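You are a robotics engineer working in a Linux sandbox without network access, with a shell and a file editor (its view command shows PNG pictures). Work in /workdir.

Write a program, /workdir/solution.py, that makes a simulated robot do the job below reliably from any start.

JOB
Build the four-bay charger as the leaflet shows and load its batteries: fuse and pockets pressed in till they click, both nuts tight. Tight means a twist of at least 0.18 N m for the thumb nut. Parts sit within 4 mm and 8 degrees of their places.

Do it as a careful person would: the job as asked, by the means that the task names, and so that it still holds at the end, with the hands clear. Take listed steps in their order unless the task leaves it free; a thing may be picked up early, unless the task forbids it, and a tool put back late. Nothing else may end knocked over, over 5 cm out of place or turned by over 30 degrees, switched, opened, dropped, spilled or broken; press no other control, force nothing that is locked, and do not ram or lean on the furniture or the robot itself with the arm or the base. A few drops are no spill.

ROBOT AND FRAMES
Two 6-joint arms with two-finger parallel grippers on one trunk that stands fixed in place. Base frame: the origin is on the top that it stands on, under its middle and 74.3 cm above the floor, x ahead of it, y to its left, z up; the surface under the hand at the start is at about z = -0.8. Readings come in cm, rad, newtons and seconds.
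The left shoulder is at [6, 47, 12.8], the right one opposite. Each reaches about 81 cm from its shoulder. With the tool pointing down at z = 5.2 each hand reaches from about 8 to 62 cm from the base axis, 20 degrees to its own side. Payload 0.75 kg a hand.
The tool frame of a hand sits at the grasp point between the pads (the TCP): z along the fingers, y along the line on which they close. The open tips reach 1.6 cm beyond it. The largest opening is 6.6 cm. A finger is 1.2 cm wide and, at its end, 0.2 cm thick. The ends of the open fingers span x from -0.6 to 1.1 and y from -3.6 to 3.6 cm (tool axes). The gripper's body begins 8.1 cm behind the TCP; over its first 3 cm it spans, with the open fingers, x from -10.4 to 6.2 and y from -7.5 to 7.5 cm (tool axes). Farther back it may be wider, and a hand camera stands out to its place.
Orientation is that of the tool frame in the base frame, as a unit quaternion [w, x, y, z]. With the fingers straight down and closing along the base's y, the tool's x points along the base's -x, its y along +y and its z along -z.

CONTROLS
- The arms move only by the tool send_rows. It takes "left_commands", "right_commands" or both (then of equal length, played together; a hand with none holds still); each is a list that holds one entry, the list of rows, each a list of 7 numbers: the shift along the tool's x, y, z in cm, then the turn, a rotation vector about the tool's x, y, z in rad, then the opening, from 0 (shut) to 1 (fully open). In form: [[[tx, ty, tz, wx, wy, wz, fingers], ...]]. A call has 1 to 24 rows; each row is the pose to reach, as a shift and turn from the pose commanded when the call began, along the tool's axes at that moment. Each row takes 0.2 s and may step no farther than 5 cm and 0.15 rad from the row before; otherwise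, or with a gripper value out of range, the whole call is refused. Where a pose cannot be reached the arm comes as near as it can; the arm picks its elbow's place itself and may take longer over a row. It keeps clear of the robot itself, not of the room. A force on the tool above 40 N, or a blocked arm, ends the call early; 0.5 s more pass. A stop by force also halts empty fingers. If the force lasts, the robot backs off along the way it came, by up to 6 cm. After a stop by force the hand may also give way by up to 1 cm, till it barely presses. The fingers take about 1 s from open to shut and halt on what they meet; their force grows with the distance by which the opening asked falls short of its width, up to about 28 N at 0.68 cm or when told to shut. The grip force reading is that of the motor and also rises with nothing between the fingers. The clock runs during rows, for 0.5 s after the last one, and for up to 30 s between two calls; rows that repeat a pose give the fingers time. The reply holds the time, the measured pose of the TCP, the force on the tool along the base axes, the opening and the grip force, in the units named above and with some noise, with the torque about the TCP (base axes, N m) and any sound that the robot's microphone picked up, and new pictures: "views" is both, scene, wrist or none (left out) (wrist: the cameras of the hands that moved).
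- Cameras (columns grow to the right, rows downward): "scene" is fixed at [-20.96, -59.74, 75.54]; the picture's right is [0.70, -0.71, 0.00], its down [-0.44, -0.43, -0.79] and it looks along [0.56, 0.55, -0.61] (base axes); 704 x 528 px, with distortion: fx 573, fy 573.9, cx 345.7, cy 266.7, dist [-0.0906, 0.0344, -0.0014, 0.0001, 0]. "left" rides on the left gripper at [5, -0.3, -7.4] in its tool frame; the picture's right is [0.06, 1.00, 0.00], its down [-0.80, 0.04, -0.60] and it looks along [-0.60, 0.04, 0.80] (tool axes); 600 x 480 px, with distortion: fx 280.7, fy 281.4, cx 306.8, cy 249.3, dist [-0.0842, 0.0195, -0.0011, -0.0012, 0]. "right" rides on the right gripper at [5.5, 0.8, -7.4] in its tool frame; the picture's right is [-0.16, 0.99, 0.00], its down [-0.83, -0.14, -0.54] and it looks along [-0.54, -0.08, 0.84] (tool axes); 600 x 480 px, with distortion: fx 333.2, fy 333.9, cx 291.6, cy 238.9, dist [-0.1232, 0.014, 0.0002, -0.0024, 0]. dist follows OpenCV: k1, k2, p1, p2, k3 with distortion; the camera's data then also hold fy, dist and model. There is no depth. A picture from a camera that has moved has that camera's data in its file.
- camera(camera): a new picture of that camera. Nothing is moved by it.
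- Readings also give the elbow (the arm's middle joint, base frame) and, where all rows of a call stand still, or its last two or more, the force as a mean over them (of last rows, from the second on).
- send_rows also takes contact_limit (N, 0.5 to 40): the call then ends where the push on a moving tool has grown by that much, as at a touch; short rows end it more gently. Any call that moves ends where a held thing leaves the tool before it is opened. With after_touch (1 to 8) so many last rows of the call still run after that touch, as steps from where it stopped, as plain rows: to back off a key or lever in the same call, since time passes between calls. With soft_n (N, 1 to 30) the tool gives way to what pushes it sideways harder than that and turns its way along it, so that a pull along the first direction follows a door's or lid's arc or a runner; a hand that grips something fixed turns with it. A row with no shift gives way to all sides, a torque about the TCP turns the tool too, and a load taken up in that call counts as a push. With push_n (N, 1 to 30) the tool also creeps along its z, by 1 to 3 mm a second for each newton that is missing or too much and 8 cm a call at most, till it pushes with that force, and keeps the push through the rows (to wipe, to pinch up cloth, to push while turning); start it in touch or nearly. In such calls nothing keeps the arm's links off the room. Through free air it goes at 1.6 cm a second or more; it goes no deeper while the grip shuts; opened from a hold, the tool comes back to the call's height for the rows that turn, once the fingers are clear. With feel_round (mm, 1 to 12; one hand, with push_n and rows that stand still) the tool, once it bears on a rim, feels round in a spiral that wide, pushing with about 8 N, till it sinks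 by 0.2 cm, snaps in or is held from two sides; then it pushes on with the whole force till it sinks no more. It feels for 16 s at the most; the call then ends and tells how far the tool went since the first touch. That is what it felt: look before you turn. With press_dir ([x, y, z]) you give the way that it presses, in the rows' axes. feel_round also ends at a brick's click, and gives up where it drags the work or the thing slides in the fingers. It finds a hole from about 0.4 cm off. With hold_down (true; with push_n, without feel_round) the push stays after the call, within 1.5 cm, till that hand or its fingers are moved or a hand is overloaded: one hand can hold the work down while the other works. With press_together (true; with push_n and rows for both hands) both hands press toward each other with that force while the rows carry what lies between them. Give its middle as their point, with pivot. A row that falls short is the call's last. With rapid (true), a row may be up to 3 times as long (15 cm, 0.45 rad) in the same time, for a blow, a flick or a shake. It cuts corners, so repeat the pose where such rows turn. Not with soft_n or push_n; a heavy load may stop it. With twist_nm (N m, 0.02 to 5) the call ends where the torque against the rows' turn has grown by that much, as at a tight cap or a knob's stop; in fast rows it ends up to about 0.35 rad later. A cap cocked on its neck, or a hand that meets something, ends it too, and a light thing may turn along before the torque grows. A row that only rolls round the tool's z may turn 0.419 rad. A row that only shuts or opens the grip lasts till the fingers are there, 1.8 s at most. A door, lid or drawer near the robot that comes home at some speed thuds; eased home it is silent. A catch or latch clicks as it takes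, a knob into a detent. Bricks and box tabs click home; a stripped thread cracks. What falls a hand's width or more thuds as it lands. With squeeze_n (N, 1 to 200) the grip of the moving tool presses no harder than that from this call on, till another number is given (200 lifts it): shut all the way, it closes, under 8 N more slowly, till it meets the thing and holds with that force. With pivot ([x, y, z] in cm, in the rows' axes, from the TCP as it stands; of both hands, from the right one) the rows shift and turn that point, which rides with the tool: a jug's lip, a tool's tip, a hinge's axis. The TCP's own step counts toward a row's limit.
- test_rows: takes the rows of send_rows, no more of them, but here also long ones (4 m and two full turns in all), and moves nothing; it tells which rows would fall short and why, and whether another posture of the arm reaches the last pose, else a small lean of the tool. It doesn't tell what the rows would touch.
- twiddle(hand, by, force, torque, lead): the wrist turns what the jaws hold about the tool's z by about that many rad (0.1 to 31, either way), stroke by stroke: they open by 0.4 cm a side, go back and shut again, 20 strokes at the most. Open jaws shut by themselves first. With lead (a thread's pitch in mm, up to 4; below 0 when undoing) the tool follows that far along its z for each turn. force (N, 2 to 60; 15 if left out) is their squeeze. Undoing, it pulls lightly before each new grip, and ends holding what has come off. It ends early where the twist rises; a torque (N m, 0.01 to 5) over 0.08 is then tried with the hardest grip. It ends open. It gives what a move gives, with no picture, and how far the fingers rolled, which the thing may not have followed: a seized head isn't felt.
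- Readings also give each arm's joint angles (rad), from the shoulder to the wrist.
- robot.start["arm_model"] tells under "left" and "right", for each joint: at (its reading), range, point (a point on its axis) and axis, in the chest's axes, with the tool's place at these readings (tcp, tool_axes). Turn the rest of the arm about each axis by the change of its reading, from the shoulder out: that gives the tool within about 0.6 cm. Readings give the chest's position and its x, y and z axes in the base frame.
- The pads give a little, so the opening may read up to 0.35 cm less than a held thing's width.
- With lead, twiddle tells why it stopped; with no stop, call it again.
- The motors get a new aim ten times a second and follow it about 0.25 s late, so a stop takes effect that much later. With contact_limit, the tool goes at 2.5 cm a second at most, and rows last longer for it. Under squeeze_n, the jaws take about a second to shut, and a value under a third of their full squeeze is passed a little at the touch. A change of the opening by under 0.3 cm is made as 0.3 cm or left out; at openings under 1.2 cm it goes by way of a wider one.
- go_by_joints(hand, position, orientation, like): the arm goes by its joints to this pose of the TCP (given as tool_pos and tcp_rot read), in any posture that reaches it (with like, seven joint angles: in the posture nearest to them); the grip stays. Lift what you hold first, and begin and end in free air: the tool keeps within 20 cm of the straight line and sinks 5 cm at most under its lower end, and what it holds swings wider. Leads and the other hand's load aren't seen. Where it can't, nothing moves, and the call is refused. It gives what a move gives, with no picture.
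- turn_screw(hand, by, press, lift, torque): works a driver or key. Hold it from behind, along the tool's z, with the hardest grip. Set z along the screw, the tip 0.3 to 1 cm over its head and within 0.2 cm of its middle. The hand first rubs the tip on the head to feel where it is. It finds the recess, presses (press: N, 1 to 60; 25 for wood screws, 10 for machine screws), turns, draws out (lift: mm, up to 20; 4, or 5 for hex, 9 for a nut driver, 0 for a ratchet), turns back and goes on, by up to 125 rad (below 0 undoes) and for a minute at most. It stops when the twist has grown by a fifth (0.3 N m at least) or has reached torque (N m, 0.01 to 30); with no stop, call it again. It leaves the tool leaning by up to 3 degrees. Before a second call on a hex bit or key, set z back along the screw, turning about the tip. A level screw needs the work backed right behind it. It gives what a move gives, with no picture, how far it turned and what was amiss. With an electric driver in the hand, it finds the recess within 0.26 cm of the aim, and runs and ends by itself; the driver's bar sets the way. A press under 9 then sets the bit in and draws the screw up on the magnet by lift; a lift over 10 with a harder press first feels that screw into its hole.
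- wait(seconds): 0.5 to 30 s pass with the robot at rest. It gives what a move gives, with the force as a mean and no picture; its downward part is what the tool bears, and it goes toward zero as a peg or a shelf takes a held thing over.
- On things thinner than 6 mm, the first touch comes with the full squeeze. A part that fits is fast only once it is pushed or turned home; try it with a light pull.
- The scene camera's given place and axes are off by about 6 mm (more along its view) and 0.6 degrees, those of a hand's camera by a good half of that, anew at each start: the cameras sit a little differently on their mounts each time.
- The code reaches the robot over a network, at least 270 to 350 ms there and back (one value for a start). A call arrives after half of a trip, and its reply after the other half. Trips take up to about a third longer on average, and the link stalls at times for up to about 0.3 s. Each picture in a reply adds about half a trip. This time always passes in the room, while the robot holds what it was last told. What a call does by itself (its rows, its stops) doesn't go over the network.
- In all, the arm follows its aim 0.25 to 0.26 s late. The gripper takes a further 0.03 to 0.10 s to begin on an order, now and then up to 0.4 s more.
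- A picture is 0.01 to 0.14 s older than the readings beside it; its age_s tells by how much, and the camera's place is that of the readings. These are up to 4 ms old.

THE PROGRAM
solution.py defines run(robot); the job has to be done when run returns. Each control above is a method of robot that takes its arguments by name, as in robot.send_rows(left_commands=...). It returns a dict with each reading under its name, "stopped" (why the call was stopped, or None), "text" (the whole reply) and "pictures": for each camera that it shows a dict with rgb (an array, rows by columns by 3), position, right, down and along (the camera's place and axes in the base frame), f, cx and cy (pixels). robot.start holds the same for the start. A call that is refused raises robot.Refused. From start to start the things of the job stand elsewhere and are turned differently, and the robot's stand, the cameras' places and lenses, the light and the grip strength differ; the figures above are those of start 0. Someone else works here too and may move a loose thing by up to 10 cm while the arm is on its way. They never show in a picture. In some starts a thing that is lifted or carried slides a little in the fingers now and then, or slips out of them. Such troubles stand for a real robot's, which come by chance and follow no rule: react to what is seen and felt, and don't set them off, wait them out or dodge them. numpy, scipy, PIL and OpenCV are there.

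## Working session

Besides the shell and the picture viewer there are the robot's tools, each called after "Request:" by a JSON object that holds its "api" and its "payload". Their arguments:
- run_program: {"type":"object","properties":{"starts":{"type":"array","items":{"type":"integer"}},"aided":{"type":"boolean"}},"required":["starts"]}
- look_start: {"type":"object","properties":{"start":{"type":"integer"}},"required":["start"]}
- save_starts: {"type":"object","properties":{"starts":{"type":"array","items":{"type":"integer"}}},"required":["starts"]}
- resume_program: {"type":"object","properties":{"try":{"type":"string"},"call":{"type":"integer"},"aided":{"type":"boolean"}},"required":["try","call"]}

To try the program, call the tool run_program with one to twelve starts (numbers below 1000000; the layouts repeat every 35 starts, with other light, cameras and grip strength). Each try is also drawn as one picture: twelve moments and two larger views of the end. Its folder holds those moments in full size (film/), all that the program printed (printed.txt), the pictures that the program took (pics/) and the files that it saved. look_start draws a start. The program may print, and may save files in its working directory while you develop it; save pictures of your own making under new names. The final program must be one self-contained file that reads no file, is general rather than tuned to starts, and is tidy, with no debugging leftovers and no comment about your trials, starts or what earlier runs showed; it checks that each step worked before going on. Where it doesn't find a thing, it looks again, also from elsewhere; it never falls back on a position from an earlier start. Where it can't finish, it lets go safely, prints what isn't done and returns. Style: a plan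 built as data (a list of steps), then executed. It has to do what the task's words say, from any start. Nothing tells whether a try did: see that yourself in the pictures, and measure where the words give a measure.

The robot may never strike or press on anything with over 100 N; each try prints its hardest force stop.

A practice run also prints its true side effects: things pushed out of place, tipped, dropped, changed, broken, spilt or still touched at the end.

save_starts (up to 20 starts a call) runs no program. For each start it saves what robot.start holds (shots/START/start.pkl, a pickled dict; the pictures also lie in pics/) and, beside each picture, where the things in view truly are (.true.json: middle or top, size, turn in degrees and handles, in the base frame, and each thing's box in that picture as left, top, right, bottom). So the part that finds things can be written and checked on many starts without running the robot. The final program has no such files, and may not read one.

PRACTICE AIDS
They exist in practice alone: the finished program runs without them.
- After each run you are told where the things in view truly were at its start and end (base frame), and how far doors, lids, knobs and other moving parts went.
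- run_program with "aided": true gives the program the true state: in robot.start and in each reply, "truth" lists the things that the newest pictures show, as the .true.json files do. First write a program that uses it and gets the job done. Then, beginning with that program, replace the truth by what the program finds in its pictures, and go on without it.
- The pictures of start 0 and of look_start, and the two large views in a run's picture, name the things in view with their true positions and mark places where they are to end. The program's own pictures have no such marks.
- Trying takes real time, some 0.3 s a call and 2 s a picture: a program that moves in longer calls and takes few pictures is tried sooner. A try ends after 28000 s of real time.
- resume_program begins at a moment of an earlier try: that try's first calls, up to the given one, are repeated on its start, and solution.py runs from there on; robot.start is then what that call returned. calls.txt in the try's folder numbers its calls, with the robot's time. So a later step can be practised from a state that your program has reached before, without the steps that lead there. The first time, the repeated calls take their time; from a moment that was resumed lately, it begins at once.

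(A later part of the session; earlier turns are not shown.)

```bash
cd /workdir && wc -l src/*.py && ls tools runs | head -100
```

```text
   207 src/a_geometry.py
   154 src/b_models.py
   302 src/c_vision.py
    84 src/d_chain.py
   149 src/e_belief.py
    92 src/f_clutter.py
   366 src/g_arm.py
    91 src/h_views.py
   210 src/i_detect.py
   111 src/i_hunt.py
   239 src/j_world.py
   170 src/k_grips.py
   101 src/l_survey.py
   380 src/m_work.py
    25 src/n_run.py
  2681 total
runs:
002_start1
004_start7
005_start10
005_start2
005_start4
005_start5
006_start11
006_start3
006_start5
006_start9
007_start2
007_start4
007_start7
008_start2
008_start4
009_start0
009_start1
009_start2
009_start3
010_start10
010_start11
010_start4
010_start5
010_start6
010_start7
010_start8
010_start9
011_start12
011_start13
011_start16
011_start18
012_start16
013_start16
014_start16
015_start16
016_start1
016_start10
016_start16
016_start3
017_start1
017_start10
017_start16
017_start3
018_start10
019_start10
020_start10
021_start10
022_start10
023_start10
024_start10
025_start10
026_start10
027_start10
028_start10
029_start10
030_start10
031_start10
032_start10
033_start10
034_start10
035_start1
035_start2
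035_start3
035_start4
036_start5
036_start6
036_start7
036_start8

tools:
__pycache__
build.sh
calib.py
calls.py
ck.py
dev.py
e_body.py
e_nut.py
ed.py
ev.sh
ex.py
fake.py
fr.py
kin_data.py
kin_fit.py
lg.sh
m_chassis.py
m_crop.py
m_finger.py
m_ortho.py
m_pack.py
m_parts.py
m_rack.py
mont.py
q.py
q2.py
rec.py
replay.py
rp.py
```

```bash
cd /workdir && cat src/m_work.py src/n_run.py
```

```text
# --------------------------------------------------------------------------
# The plan, and fitting one part
# --------------------------------------------------------------------------

@dataclass(frozen=True)
class Step:
    """One part: its kind, what it goes onto, its seat there, the seat's depth, and how it is made fast."""
    kind: Kind
    base: Kind
    seat: tuple
    depth: float
    fastening: str = "lower"
    approach: float = 2.5    # cm above the rim from which it comes straight down
    which: int = 0           # which one of the bases of that kind


PLAN = [
    *(Step(CARD, CHASSIS, (*seat, PLATE), 0.97) for seat in CARD_SEATS),
    Step(SUPPLY, CHASSIS, (*SUPPLY_SEAT, PLATE), 0.76),
    Step(CAPACITOR, CHASSIS, (*CAPACITOR_SEAT, PLATE), 0.89),
    Step(FAN, CHASSIS, (*FAN_SEAT, PLATE), 0.96),
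    Step(FUSE, CHASSIS, (*FUSE_SEAT, PLATE), 1.17, "press"),
    Step(COVER, CHASSIS, (0, 0, PLATE), 1.3, approach=7.5),
    *(Step(NUT, STUD, (0, 0, 0), 1.1, "screw", 4.0, which) for which in range(len(STUDS))),
    *(Step(POCKET, COVER, (*bay, COVER_TOP - POCKET_FOOT), POCKET_FOOT, "press") for bay in BAYS),
    *(Step(PACK, COVER, (*bay, COVER_TOP - POCKET_FOOT + POCKET_FLOOR), 2.17) for bay in BAYS),
]


class Fitting:
    """Carries out one step of the plan."""

    TRIES = 30
    UPRIGHT = 18 * DEG
    TIGHT = 0.3    # N m on a nut; the job's 0.18 and a margin for the friction in the reading
    PLAY = spread((0.1, 0.04, 0.1), (1, 2, 1))      # how a thing may sit in the fingers that have just shut on it
    SLIDE = spread((0.15, 0.01, 0.15), (0.3, 3, 0.3))     # how it may have slid there since the last look
    NUDGE = spread((0.15, 0.15, 0), (0, 0, 0.7))    # how the work may have slid on the bench

    def __init__(self, lookout, step):
        self.lookout, self.world, self.rig, self.step = lookout, lookout.world, lookout.rig, step
        self.base = self.world.present(step.base)[step.which]
        self.thing = self.move = self.arm = self.watcher = self.doubted = None
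        self.shunned, self.clicks, self.work_lost, self.setbacks = [], self.rig.clicks, False, 0

    # ---- where things are

    @property
    def seat(self):
        return self.base.pose @ pose(np.array(self.step.seat) * self.rig.belief.size)

    @property
    def rim(self):
        return self.step.depth * self.rig.belief.size

    @property
    def target(self):
        return self.seat if self.move.final else self.move.target

    @property
    def height(self):
        return self.thing.pose[2, 3] - self.target[2, 3]

    @property
    def foot(self):
        """The middle of the held thing's underside, in the tool's frame."""
        return self.thing.frame.local.value[:3, 3]

    @property
    def entered(self):
        offset = between(self.seat, self.thing.pose)
        return norm(offset[:2]) < min(0.2 * self.thing.body.radius, 0.6) and -1 < offset[2] < self.rim - 0.17

    @property
    def seated(self):
        offset = between(self.seat, self.thing.pose)
        return norm(offset[:3]) < 0.3 and angle(self.thing.pose[:3, 2], Z) < 6 * DEG

    @property
    def loose(self):
        return [thing for thing in self.world.present(self.step.kind) if not thing.fitted]

    @property
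    def steepest(self):
        """How far the fingers may lean at the seat: a nut is turned, and a started part pressed home, from above."""
        if self.step.fastening == "screw":
            return 4 * DEG
        return self.UPRIGHT if self.step.fastening == "press" and self.thing and self.entered else STEEPEST

    def above(self, height):
        """The tool's pose at which the held thing is so far above its target."""
        return shifted(self.target, height * Z) @ inverse(self.thing.frame.local.value)

    def opening_at(self, tool):
        """The opening that leaves the fingers most room between the thing and its neighbours."""
        clutter = self.world.clutter(but=self.thing)
        openings = np.minimum(self.move.width + np.array([2.0, 1.6, 1.2, 0.9, 0.7]), FULL_OPENING)
        return max(openings, key=lambda opening: round(min(
            (opening - self.move.width) / 2, clutter.gaps(placed_balls(tool, self.arm.hand_balls(opening))).min()), 1))

    def views(self):
        return [arm.look() for arm in (self.watcher, self.arm) if arm]

    def sees(self, views, thing):
        """In how many of the views the thing is found where it should be; the cover's edges are faint."""
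        least, fewest = {COVER: (0.33, 25), STUD: (0.55, 10), NUT: (0.42, 18)}.get(thing.kind, (0.42, 25))
        return sum(bool(self.world.sight(view, thing, least, fewest)) for view in views)

    def sees_load(self, views, slid=1.0):
        for wider in (slid, 9):
            self.thing.frame.loosen(wider * self.SLIDE, self.arm.tool.pose @ pose(PINCH))
            if self.sees(views, self.thing):
                return True
        return False

    def look_at_load(self, views, slid=1.0):
        if not self.sees_load(views, slid):
            raise Trouble("it is not to be seen in the fingers")

    def look_at_work(self, views):
        self.work_lost = not self.sees(views[::-1], self.world.work) and self.step.kind is not COVER
        if self.work_lost:
            raise Trouble("the work is not where it was")
        if self.base.kind is STUD and self.arm.held:
            self.sees(views, self.base)

    def look_at_both(self, slid=1.0):
        views = self.views()
        self.look_at_work(views)
        self.look_at_load(views, slid)

    def call_watcher(self):
        """Has the other hand look on from the side, from where a thing's height and lean show best."""
        arm, other, seated = self.arm, self.rig.other(self.arm), self.above(0)
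        reserved = [arm.balls(arm.angles_for(tool)) + (0, 0, 0, 2)
                    for tool in (arm.tool.pose, seated, seated @ pose(-BACK_OFF * Z))]
        views = self.lookout.look_across(other, self.thing, 1, reserved)
        self.thing.frame.loosen(self.SLIDE, arm.tool.pose @ pose(PINCH))
        self.sees(views, self.world.work)
        self.watcher = other if self.sees(views, self.thing) else None
        if self.step.kind is PACK and not self.world.read_label(self.thing, views):
            raise Trouble("it is the wrong way round")

    # ---- the parts of a carry

    def grasp(self):
        arm, thing, move = self.arm, self.thing, self.move
        arm.opening = self.opening_at(thing.pose @ move.grip)
        self.lookout.go(arm, arm.angles_for(thing.pose @ move.grip @ pose(-BACK_OFF * Z)))
        if not self.sees([arm.look()], thing):
            self.world.lose(thing)
            raise Trouble("it is not where it was")
        tool = thing.pose @ move.grip
        near = tool @ pose(-0.6 * BACK_OFF * Z)
        arm.glide(near)
        arm.settle(arm.angles_for(near), PINCH, (arm.opening - move.width) / 8)
        self.shut_at(tool)
        self.seize()

    def shut_at(self, tool):
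        arm, width = self.arm, self.move.width
        arm.glide(tool, 0.5)
        short = arm.tool.pose[2, 3] - tool[2, 3]
        if short > 0.6:
            raise Trouble("the fingers came down on something")
        if short > 0.12:
            arm.dip(PINCH, short)
        arm.set_opening(0)
        if abs(arm.width + 0.1 - width) > 0.2 + 0.06 * width:
            arm.set_opening(self.opening_at(tool))
            self.world.lose(self.thing)
            raise Trouble("the fingers did not get hold of it")

    def seize(self):
        """The fingers centre the thing and square it up; along their pads it stays as it was."""
        pinch, grip = self.arm.tool.pose @ pose(PINCH), self.move.grip @ pose(PINCH)
        offset = between(pinch, self.thing.pose @ grip) * (1, 0, 1, 0, 1, 0)
        self.thing.frame.put(self.arm.tool, pinch @ nudge(offset) @ inverse(grip), self.PLAY, pinch)
        self.arm.held = self.thing

    def lift(self):
        self.arm.glide(shifted(self.arm.tool.pose, 3 * Z), 0.5)
        self.look_at_load(self.views())

    def set_down(self):
        arm = self.arm
        self.lookout.go(arm, arm.angles_for(self.above(3)))
        self.look_at_load(self.views())
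        arm.glide(self.above(1.2), 0.5)
        arm.glide(self.above(0), 0.3)
        arm.dip(self.foot, max(self.height, 0) + 0.1)
        if self.height > 0.3:
            arm.dip(self.foot, 0.3)
        if self.height > 0.5:
            raise Trouble("something is in the way where it was to stand")
        self.release(self.rig.belief.table)
        aside = (self.thing.pose - self.target)[:3, 3] * (1, 1, 0)
        self.thing.frame.put(self.rig.belief.table, shifted(self.target, aside), RESTING)

    def insert(self):
        """Lines the thing up over its seat and brings it past the rim."""
        arm = self.arm
        self.lookout.go(arm, arm.angles_for(self.above(self.rim + self.step.approach)))
        views = self.views()
        self.look_at_work(views)
        seen = self.sees_load(views)
        self.call_watcher()
        if not (seen or self.watcher):
            raise Trouble("it is not to be seen in the fingers")

        def poise():
            return arm.poised(self.above(self.rim), self.foot, 1.0)

        arm.glide(arm.chain.tool(poise()), 0.5)
        arm.settle(poise(), self.foot, 0.08)
        self.look_at_both(0.1)
        arm.settle(poise(), self.foot, 0.04)
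        arm.dip(self.foot, max(self.height - self.rim, 0) + max(0.4, 0.28 * self.rim))
        if not self.entered:
            arm.dip(self.foot, 0.3)
        if not self.entered and self.base.kind is not STUD:
            arm.push(8, feel_round=3)
        self.world.chassis.frame.loosen(self.NUDGE)
        self.look_at_both()
        if not self.entered or angle(self.thing.pose[:3, 2], Z) > 6 * DEG:
            raise Trouble("it came down on the rim")

    def lower(self):
        self.arm.glide(self.above(-0.15), 0.3)
        if self.height > 0.2:
            self.arm.dip(self.foot, 0.4)
        if self.height > 0.2:
            self.arm.push(10, feel_round=3)
        self.thing.fast = True

    def press(self):
        """Pushes the thing in lightly; with upright fingers, on till it clicks."""
        self.arm.push(30 if angle(self.move.grip[:3, 2], -Z) < self.UPRIGHT else 12)
        self.thing.fast = self.rig.clicks > self.clicks

    def regrip(self, roll, point):
        """Takes the nut anew, with the last joint at `roll` and a point of the tool on the nut's axis."""
        arm = self.arm
        arm.set_opening(self.move.width + 1.4)
        if not arm.aim_known:
            arm.renew_aim()
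        arm.roll(roll - arm.joints.true[5])
        angles = np.append(arm.angles_for(self.seat @ self.move.grip)[:5], roll)
        self.shut_at(arm.chain.tool(angles) @ arm.tool.local.value @ pose(-point))

    def tighten(self, roll):
        """Turns the nut in small steps, past where the pads bite best on its rim; returns the highest twist."""
        arm, pivot, highest = self.arm, PINCH * X, 0.0
        self.regrip(roll, pivot)
        for _ in range(14):
            arm.play([arm.chain.solve(arm.chain.tool(arm.aim) @ pose(pivot) @ turned(0.05 * Z) @ pose(-pivot))])
            highest = max(highest, arm.twist)
            if highest > self.TIGHT:
                break
        return highest

    def screw(self):
        """Spins the nut down stroke by stroke, and tightens it where it resists."""
        arm, enough = self.arm, self.TIGHT
        self.let_be(self.base.frame)
        self.thing.frame.put(self.base.frame, self.seat, spread((0.03, 0.03, 0.3), 1))
        first, last = arm.free_rolls(arm.joints.true, self.world.clutter(arm, self.thing))
        for _ in range(int(55 / max(last - first, 0.8)) + 8):
            self.regrip(first, 0 * X)
            if arm.roll(last - first, twist_nm=0.12)["stopped"]:
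                twist = self.tighten(first)
                self.thing.fast = twist > enough
                if self.thing.fast:
                    break
                enough = max(enough - 0.04 * (twist > 0.15), 0.22)
        self.world.chassis.frame.loosen(self.NUDGE)

    def let_be(self, support):
        """From now on the thing goes with what it stands on."""
        self.thing.frame.attach(support)
        self.arm.held, self.arm.joints.load = None, 0.0

    def release(self, support):
        arm = self.arm
        self.let_be(support)
        arm.play([arm.aim_for(arm.joints.true)])
        arm.set_opening(self.opening_at(arm.tool.pose))
        arm.glide(arm.tool.pose @ pose(-BACK_OFF * Z))

    def check(self):
        """Looks whether the thing sits in its seat; in doubt, from several sides."""
        thing, views, felt = self.thing, self.views(), self.seated
        thing.frame.loosen(spread((0.07, 0.07, 0.2 if self.watcher else 0.07), 4 / thing.kind.model.radius))
        self.look_at_work(views)
        if self.sees(views, thing) < len(views) or thing.fast and not (self.seated and (felt or self.watcher)):
            if not self.lookout.study(thing, [self.seat, thing.pose]):
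                self.world.lose(thing)
        thing.fitted = thing.found and thing.fast and self.seated

    # ---- the whole step

    def choose(self):
        """The part that is easiest to bring to the seat, and its next carry."""
        lift, options = self.rim + self.step.approach, []
        loose = sorted(self.loose, key=lambda thing: thing is not self.thing)
        urgent = [thing for thing in loose if self.arm and thing is self.arm.held
                  or norm(thing.body.middle - self.seat[:3, 3]) < thing.body.radius + 3]
        for thing in urgent[:1] or loose:
            move = Planner(self.world, thing, self.shunned).plan(self.seat, lift, self.steepest)
            options += [(move, thing)] * math.isfinite(move.cost)
            if thing is self.thing and move.cost < Planner.HOPELESS:
                break
        if not options:
            self.doubted = loose[0] if loose and self.setbacks % 3 == 2 else None
            raise Trouble("no grip brings it to its seat" if loose else "it is not to be found")
        self.move, self.thing = min(options, key=lambda option: option[0].cost)
        self.arm = self.move.arm
        if self.move.final:
            twin = inverse(self.move.target) @ self.seat
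            self.thing.frame.relabel(twin)
            self.move.grip = inverse(twin) @ self.move.grip

    def carry(self):
        self.watcher = None
        self.choose()
        if not self.arm.held:
            self.grasp()
            if not (self.move.final and self.entered):
                self.lift()
        if not self.move.final:
            self.set_down()
            return
        if not self.entered:
            self.insert()
        getattr(self, self.step.fastening)()
        self.release(self.base.frame)
        self.check()

    def put_away(self):
        self.watcher, planner = None, Planner(self.world, self.thing)
        self.move = planner.detour(np.full_like(planner.taking, np.inf))
        if np.isinf(self.move.cost):
            raise Trouble(f"there is no place to put the {self.step.kind.name} down")
        self.set_down()

    def recover(self):
        """Gets the hand clear, and finds again whatever has gone astray."""
        arm, thing = self.arm, self.doubted or self.thing
        if arm:
            if arm.held and arm.width < 0.08:
                self.world.lose(arm.held)
                arm.held = None
            arm.rise(self.world.clutter(arm, thing))
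        if arm and arm.held:
            if not (self.sees_load([arm.look()]) or self.lookout.study(thing, [thing.pose])):
                print(f"The {thing.kind.name} is felt in the fingers, but not seen.")
        elif self.doubted:
            self.world.lose(thing)
        self.doubted = None
        if self.work_lost:
            self.lookout.find_work()
        if thing and not thing.found or not self.loose:
            least = max(SURE - 0.03 * self.setbacks, DOUBTFUL - 0.03)
            self.lookout.find(self.step.kind, thing and thing.body.middle, least)

    def run(self):
        """Carries and recovers in turn; each setback makes it trust the map of unknown things a little less."""
        action = self.carry
        for _ in range(self.TRIES):
            self.world.terrain.doubt = min(0.15 * self.setbacks, 1.0)
            try:
                action()
                action = self.carry
            except (Trouble, ValueError) as trouble:
                print(f"The {self.step.kind.name}: {trouble}.")
                self.shunned += [self.move] * bool(self.move)
                action, self.setbacks = self.recover, self.setbacks + 1
            if self.thing and self.thing.fitted:
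                return
        raise Trouble(f"the {self.step.kind.name} could not be fitted")

def tidy_up(lookout, fitting):
    """Sets down what a hand still holds, and takes both hands away."""
    for arm in sorted(lookout.rig.arms, key=lambda one: not one.held) * 3:
        try:
            if arm.held:
                fitting.put_away()
            arm.rise(lookout.world.clutter(arm))
            lookout.park(arm)
        except Trouble as trouble:
            print(f"While tidying up: {trouble}.")


def run(robot):
    lookout, fitting, done = Lookout(World(Rig(robot))), None, 0
    try:
        lookout.survey()
        for step in PLAN:
            fitting = Fitting(lookout, step)
            fitting.run()
            done += 1
        print("The charger is built and loaded.")
    except Trouble as trouble:
        print(f"Stopped: {trouble}.  Not fitted: {', '.join(step.kind.name for step in PLAN[done:])}.")
    tidy_up(lookout, fitting)
```

```bash
cd /workdir && cat src/g_arm.py
```

```text
# --------------------------------------------------------------------------
# Moving an arm
# --------------------------------------------------------------------------

class Trouble(Exception):
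    """Something did not go as planned."""


LEVERS = np.array([50, 50, 35, 22, 22, 12])


def stride(first, second):
    """About how far (cm) the hand goes between two sets of joint angles."""
    return norm((second - first) * LEVERS)


def fingers_at(tool, width):
    return [Body(model, tool @ pose(side * width / 2 * Y)) for side, model in FINGERS.items()]


@dataclass(eq=False)
class View:
    """A hand camera's picture and how its arm stood."""
    picture: Picture
    arm: "Arm"
    angles: np.ndarray
    width: float
    load: float

    def __post_init__(self):
        self.picture.white = table_colour(self) if self.pose[2, 3] > 20 and not self.load else self.arm.white
        self.arm.white = 0.8 * self.arm.white + 0.2 * self.picture.white
        other = self.arm.rig.other(self.arm)
        self.other_fingers = fingers_at(other.tool.pose, other.width)

    def window(self):
        return Window(self.arm, self.fingers)

    @property
    def pose(self):
        joints = self.arm.joints
        return joints.chain.tool(joints.true_for(self.angles, self.load)) @ self.arm.camera.local.value

    @property
    def fingers(self):
        return self.arm.fingers_seen(self.width)


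class Arm:
    GIVE = np.array([0.0, 2.8, 2.6, 9.0, 6.0, 0.0]) * 1e-3    # rad by which a motor yields to 1 N m
    LEAD = np.array([2.4, 3.0, 7.3, 2.5, 3.3, 3.0]) * 1e-3    # rad by which an aim must lead to beat friction
    DRAG = np.array([0.0, 1.6, 0.0, 0.0, 0.0, 0.0]) * 1e-3    # and how much more for each N m borne
    SHAKE = np.array([8, 0, 20, 12, 12, 12]) * 1e-3           # rad of a shake that frees all joints but the shoulder
    WOBBLE = spread(0.04, 0.08)                               # what the model of the arm leaves unexplained
    BERTH = 2.0                                               # cm kept from everything on the way

    def __init__(self, rig, side):
        start, belief = rig.robot.start, rig.belief
        self.rig, self.side = rig, side
        self.chain = Chain(start["arm_model"][side], np.array(start["chest position"]))
        self.joints = Joints(belief, self.chain)
        self.tool = Frame(belief, self.joints, np.eye(4), self.WOBBLE)
        self.held = None
        self.read(start)
        self.lens = Picture(start["pictures"][side])
        self.white = self.lens.white
        self.mount = inverse(self.chain.tool(self.joints.read)) @ self.lens.read_pose
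        self.camera = Frame(belief, self.tool, self.mount, spread((0.35, 0.35, 0.7), 0.4))
        self.opening = self.width
        self.guess_aim()

    # ---- readings

    def stand(self, angles, load):
        moved = stride(angles, self.joints.read)
        if moved > 0:
            kept = 0.8 * math.exp(-moved / 15)
            self.tool.local.value = nudge(kept * between(np.eye(4), self.tool.local.value))
            self.rig.belief.forget(self.tool.local, (1 - kept ** 2) * self.WOBBLE, kept)
        self.joints.set(angles, load)

    def read(self, reply):
        self.stand(np.array(reply[f"{self.side}_joint angles"])[Chain.MOVING] * self.chain.signs,
                   self.held.kind.mass if self.held else 0.0)
        self.width = reply[f"{self.side}_grip_width"]
        self.force = np.array(reply[f"{self.side}_ft_force"])
        self.twist = -np.array(reply[f"{self.side}_wrist_torque"]) @ self.tool.pose[:3, 2]

    def guess_aim(self):
        """After a call that stopped or steered by itself, the motors' aim is only known roughly."""
        self.lead, self.trim, self.aim_known = np.zeros(6), np.zeros(6), False
        self.aim = self.aim_for(self.joints.true)

    def aim_for(self, true):
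        """The joint angles to ask for, so that the arm comes to rest at `true`."""
        return self.joints.reading_for(true) - self.GIVE * self.chain.torques(true, self.joints.load) + self.trim

    @property
    def friction(self):
        return self.LEAD + self.DRAG * np.abs(self.joints.torques)

    def angles_for(self, tool):
        return self.chain.solve(tool @ inverse(self.tool.local.value))

    # ---- shape

    def fingers_seen(self, width):
        """The fingers, in the camera's frame."""
        return fingers_at(inverse(self.camera.local.value), width)

    def palm_balls(self):
        return np.vstack([PALM_BALLS, [*carry(self.mount, -Z), 1.9]])

    def hand_balls(self, width):
        finger = FINGER_BALLS + (0, width / 2, 0, 0)
        return np.vstack([finger, finger * (1, -1, 1, 1), self.palm_balls()])

    def limb_balls(self, angles):
        """Balls along the upper arm (4), the forearm (7) and the wrist (2)."""
        elbow, wrist, _, _, tool = self.chain.links(angles)
        shoulder = np.broadcast_to(self.chain.shoulder, elbow.shape)
        middles = np.concatenate([np.linspace(shoulder, elbow, 7, axis=-2)[..., 3:, :],
                                  np.linspace(elbow, wrist, 9, axis=-2)[..., 1:, :],
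                                  (wrist + 4.5 * tool[..., :3, 2])[..., None, :]], -2)
        radii = np.array([5.0] * 4 + [3.0] * 3 + [3.8] * 6)[:, None]
        return np.concatenate([middles, np.broadcast_to(radii, (*middles.shape[:-1], 1))], -1)

    def load_balls(self):
        """Points on what the hand holds, in the tool's frame."""
        if not self.held:
            return np.zeros((0, 4))
        return dots(carry(self.held.frame.local.value, self.held.kind.shell * self.rig.belief.size))

    def balls(self, angles):
        return np.vstack([placed_balls(self.chain.tool(angles), self.hand_balls(self.width)), self.limb_balls(angles)])

    def gaps(self, angles, clutter, width=None, loaded=True):
        """For each set of joint angles, the arm's distance from the clutter and from itself."""
        hand = self.hand_balls(max(self.width, self.opening) if width is None else width)
        moved = placed_balls(self.chain.tool(angles), np.vstack([hand, self.load_balls()]) if loaded else hand)
        limbs = self.limb_balls(angles)
        own = ball_gaps(moved[..., 2 * len(FINGER_BALLS):len(hand), :], limbs[..., :10, :])
        return np.minimum(clutter.gaps(np.concatenate([moved, limbs], -2)).min(-1), own)

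    # ---- motion

    def call(self, control, **arguments):
        before, reply = self.width, self.rig.call(control, **arguments)
        if self.held and self.width < before - 0.3:
            self.guess_aim()
            raise Trouble("it slipped in the fingers")
        return reply

    def play(self, aims, **options):
        """Sends joint angles as rows; returns the last reply."""
        for first in range(0, len(aims), 24):
            some, origin = aims[first:first + 24], self.chain.tool(self.aim)
            fingers = float(np.clip(self.opening / FULL_OPENING, 0, 1))
            rows = [[*between(origin, tool).tolist(), fingers] for tool in self.chain.tool(np.array(some))]
            reply = self.call("send_rows", **{f"{self.side}_commands": [rows]}, **options)
            for aim in some:
                self.aim, self.lead = aim, np.clip(self.lead + aim - self.aim, -self.friction, self.friction)
            if "out of reach" in reply["text"]:
                self.guess_aim()
                raise Trouble(f"the {self.side} arm does not get there")
            if reply["stopped"] or "push_n" in options:
                self.guess_aim()
                break
        return reply

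    def may_reach(self, tool):
        """Asks the robot, which keeps its hands off its own body, whether it would take a pose."""
        origin, goal = self.chain.tool(self.aim), self.chain.tool(self.aim_for(self.angles_for(tool)))
        rows = [[*between(origin, shifted(goal, height * Z)).tolist(), 0.8] for height in (12, -0.4)]
        text = self.rig.call("test_rows", **{f"{self.side}_commands": [rows]})["text"]
        return not re.search("no clear posture|row 2: the arm would meet", text)

    def rows_along(self, corners, pace):
        """Joint angles, one set for a row, from the present aim through the corners."""
        aims = [self.aim]
        for corner in corners:
            tools = self.chain.tool(np.linspace(aims[-1], corner, 9))
            steps = 8 * np.array([between(first, second) for first, second in zip(tools, tools[1:])])
            count = int(max(norm(steps[:, :3]).max() / pace, norm(steps[:, 3:]).max() / 0.135)) + 1
            aims += list(np.linspace(aims[-1], corner, count + 1)[1:]) + [corner]
        return aims[1:-1]

    def renew_aim(self):
        """Tells the arm a whole pose again, so that its aim is known."""
        self.guess_aim()
        tool = self.chain.tool(self.aim)
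        like = np.insert(self.aim * self.chain.signs, 2, 0.0)
        try:
            reply = self.call("go_by_joints", hand=self.side, position=tool[:3, 3].tolist(), like=like.tolist(),
                              orientation=np.roll(Rotation.from_matrix(tool[:3, :3]).as_quat(), 1).tolist())
            self.aim_known = not reply["stopped"]
        except self.rig.robot.Refused:
            pass

    def route(self, goal, clutter):
        """Corners of a clear way to the goal, from a roadmap whose edges are checked when needed."""
        ends, random = np.array([self.joints.true, goal]), self.rig.random
        allowed = self.gaps(ends, clutter) - 0.15

        def clear(angles):
            needed = np.minimum(self.BERTH, (allowed + 0.08 * stride(angles[:, None], ends)).min(1))
            return self.gaps(angles, clutter) >= needed

        def passable(first, second):
            line = np.linspace(first, second, int(stride(first, second) / 1.5) + 3)
            return clear(line[1::4]).all() and clear(line).all()

        if passable(*ends):
            return [goal]
        for count, scatter in ((40, 1.0), (100, 6.0), (200, 14.0)):
            shares = np.clip(random.uniform(-0.4, 1.4, (count, 1)), 0, 1)
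            tools = self.chain.tool(ends[0] + shares * (ends[1] - ends[0]))
            lifts = random.uniform(0.05, 1, (count, 1))
            tools[:, :3, 3] += lifts * (22 * Z + scatter * random.normal(size=(count, 3)))
            nodes = self.chain.solve(tools)
            nodes[::3, 3:] = (ends[0] + shares * (ends[1] - ends[0]))[::3, 3:]
            nodes[1::3, 3:5] += random.random((len(nodes[1::3]), 1)) * ((0, 1.3) - nodes[1::3, 3:5])
            nodes = np.clip(nodes, self.chain.low + 0.05, self.chain.high - 0.05)
            nodes = np.vstack([ends, nodes[clear(nodes)]])
            lengths, checked = stride(nodes[:, None], nodes) + 3, set()
            for _ in range(150):
                before = dijkstra(lengths, indices=1, return_predecessors=True)[1]
                if before[0] < 0:
                    break
                way = [0]
                while way[-1] != 1:
                    way.append(before[way[-1]])
                for edge in zip(way, way[1:]):
                    if edge not in checked and not passable(*nodes[list(edge)]):
                        lengths[edge] = lengths[edge[::-1]] = 0
                        break
                    checked.add(edge)
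                else:
                    return list(nodes[way[1:]])
        raise Trouble(f"the {self.side} arm finds no clear way")

    def travel(self, goal, clutter):
        """Goes round the clutter to the given joint angles."""
        self.aim_known, self.trim = self.aim_known and stride(0, self.trim) < 0.25, np.zeros(6)
        for corner in self.route(goal, clutter):
            if not self.aim_known and self.gaps(self.joints.true, clutter) > 1.5:
                self.renew_aim()
            rows = self.rows_along([self.aim_for(corner)], 2.5 if self.held else 3.5)
            eased = rows[:-1] + [0.3 * ([self.aim] + rows)[-2] + 0.7 * rows[-1], rows[-1]]
            reply = self.play(eased)
            if reply["stopped"] or stride(self.joints.true, corner) > 5:
                self.guess_aim()
                raise Trouble(f"the {self.side} arm was held up on its way ({reply['stopped']})")

    def glide(self, tool, pace=1.0, **options):
        """Moves the tool straight to a pose, leading each joint by what its friction takes."""
        here = self.tool.pose
        step = between(here, tool)
        count = int(max(norm(step[:3]) / pace, norm(step[3:]) / 0.08)) + 1
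        course = self.angles_for(np.array([here @ nudge(step * k / count) for k in range(count + 1)]))
        course = np.clip(np.unwrap(course, axis=0), self.chain.low - 0.02, self.chain.high + 0.02)
        lead, aims = self.lead, []
        for before, angles in zip(course, course[1:]):
            lead = np.where(np.abs(angles - course[0]) > 1e-3, np.sign(angles - before) * self.friction, lead)
            aims.append(self.aim_for(angles) + lead)
        return self.play(self.rows_along(aims[:1], 4.0) + aims[1:], **options)

    def rise(self, clutter):
        """Goes up, or back along the fingers, as far as that is clear and within reach."""
        here = self.tool.pose
        ways = [unit(Z - lean * here[:3, 2]) * far for far in (6, 3) for lean in ((0, 1) if self.held else (9, 1, 0))]
        for way in ways if here[2, 3] < 20 else ():
            course = self.angles_for(np.array([shifted(here, way * share) for share in np.linspace(0, 1, 7)]))
            gaps = self.gaps(course, clutter, loaded=False)
            if self.chain.room(course).min() > 0 and gaps.min() > min(gaps[0] - 0.1, 0.5):
                self.glide(shifted(here, way), 0.7)
                return

    def shifts(self, angles, point):
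        """How a point of the tool moves in the base frame with each joint: 3 x 6."""
        return self.chain.tool(angles)[:3, :3] @ (adjoint(pose(-point)) @ self.chain.jacobian(angles))[:3]

    def poised(self, tool, point, height):
        """The joint angles from which the shoulder alone lowers the point by `height` and the tool into its pose."""
        angles = self.angles_for(tool)
        angles[1] += height / self.shifts(angles, point)[2, 1]
        return angles

    def astray(self, goal, point):
        """By how much (cm) the point would pass beside its goal if the shoulder alone went on."""
        shifts, miss = self.shifts(goal, point), goal - self.joints.true
        way = shifts @ miss
        twist = (self.chain.axes(goal)[1].T @ miss)[2]
        return math.hypot(norm(way - shifts[:, 1] * way[2] / shifts[2, 1]), 2 * twist)

    def settle(self, goal, point, tolerance):
        """Lets the joints swing out about the goal, where friction would hold them short of it."""
        for count in range(10):
            if self.astray(goal, point) < tolerance * (1 + 0.1 * count):
                break
            aim = self.aim_for(goal)
            self.play([aim - share * self.SHAKE for share in (1, -0.8, 0.64, -0.5, 0.4, -0.3, 0.2, -0.1, 0)])
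            self.trim += (goal - self.joints.true) * (self.SHAKE > 0) / (1.5 + 0.5 * count)

    def dip(self, point, depth):
        """Lowers the point by the shoulder alone, so that the other joints keep their places."""
        start = self.aim.copy()
        start[1] += self.friction[1] - self.lead[1]
        end = start.copy()
        end[1] -= depth / self.shifts(self.joints.true, point)[2, 1]
        return self.play(list(np.linspace(start, end, int(depth / 0.25) + 2)))

    def roll(self, turn, **options):
        """Turns the last joint alone."""
        shares = np.linspace(0, 1, int(abs(turn) / 0.25) + 2)[1:, None]
        return self.play(list(self.aim + shares * turn * np.eye(6)[5]), **options)

    def free_rolls(self, angles, clutter):
        """The ends of the widest range, up to half a turn, through which the last joint can turn there."""
        rolled = np.tile(angles, (31, 1))
        rolled[:, 5] = np.linspace(self.chain.low[5] + 0.15, self.chain.high[5] - 0.15, len(rolled))
        gaps = clutter.gaps(placed_balls(self.chain.tool(rolled), self.palm_balls())).min(1)
        runs, _ = ndimage.label(gaps > gaps.max() - 1.5)
        first, last = rolled[runs == np.bincount(runs)[1:].argmax() + 1, 5][[0, -1]]
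        spare = max(last - first - 3.0, 0) / 2
        return first + spare, last - spare

    def push(self, force, **options):
        """Creeps straight down till the tool presses with that force, then relaxes."""
        reply = self.play([self.aim] * 6, push_n=force, press_dir=(-self.tool.pose[2, :3]).tolist(), **options)
        self.renew_aim()
        return reply

    def set_opening(self, opening, **options):
        self.opening = opening
        return self.play([self.aim] * 2, **options)

    def look(self):
        picture = Picture(self.call("camera", camera=self.side)["pictures"][self.side])
        return View(picture, self, self.joints.read, self.width, self.joints.load)


class Rig:
    """The robot's two arms and the filter that they share."""

    def __init__(self, robot):
        self.robot, self.belief, self.random = robot, Belief(), np.random.default_rng(0)
        self.arms, self.clicks = [Arm(self, side) for side in ("left", "right")], 0

    def call(self, control, **arguments):
        reply = getattr(self.robot, control)(**arguments)
        self.clicks += bool(re.search(r"heard:.*(click|snap)", reply.get("text", "")))
        for arm in self.arms:
            if f"{arm.side}_joint angles" in reply:
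                arm.read(reply)
        return reply

    @property
    def free_arms(self):
        return [arm for arm in self.arms if not arm.held]

    def other(self, arm):
        return self.arms[arm is self.arms[0]]
```

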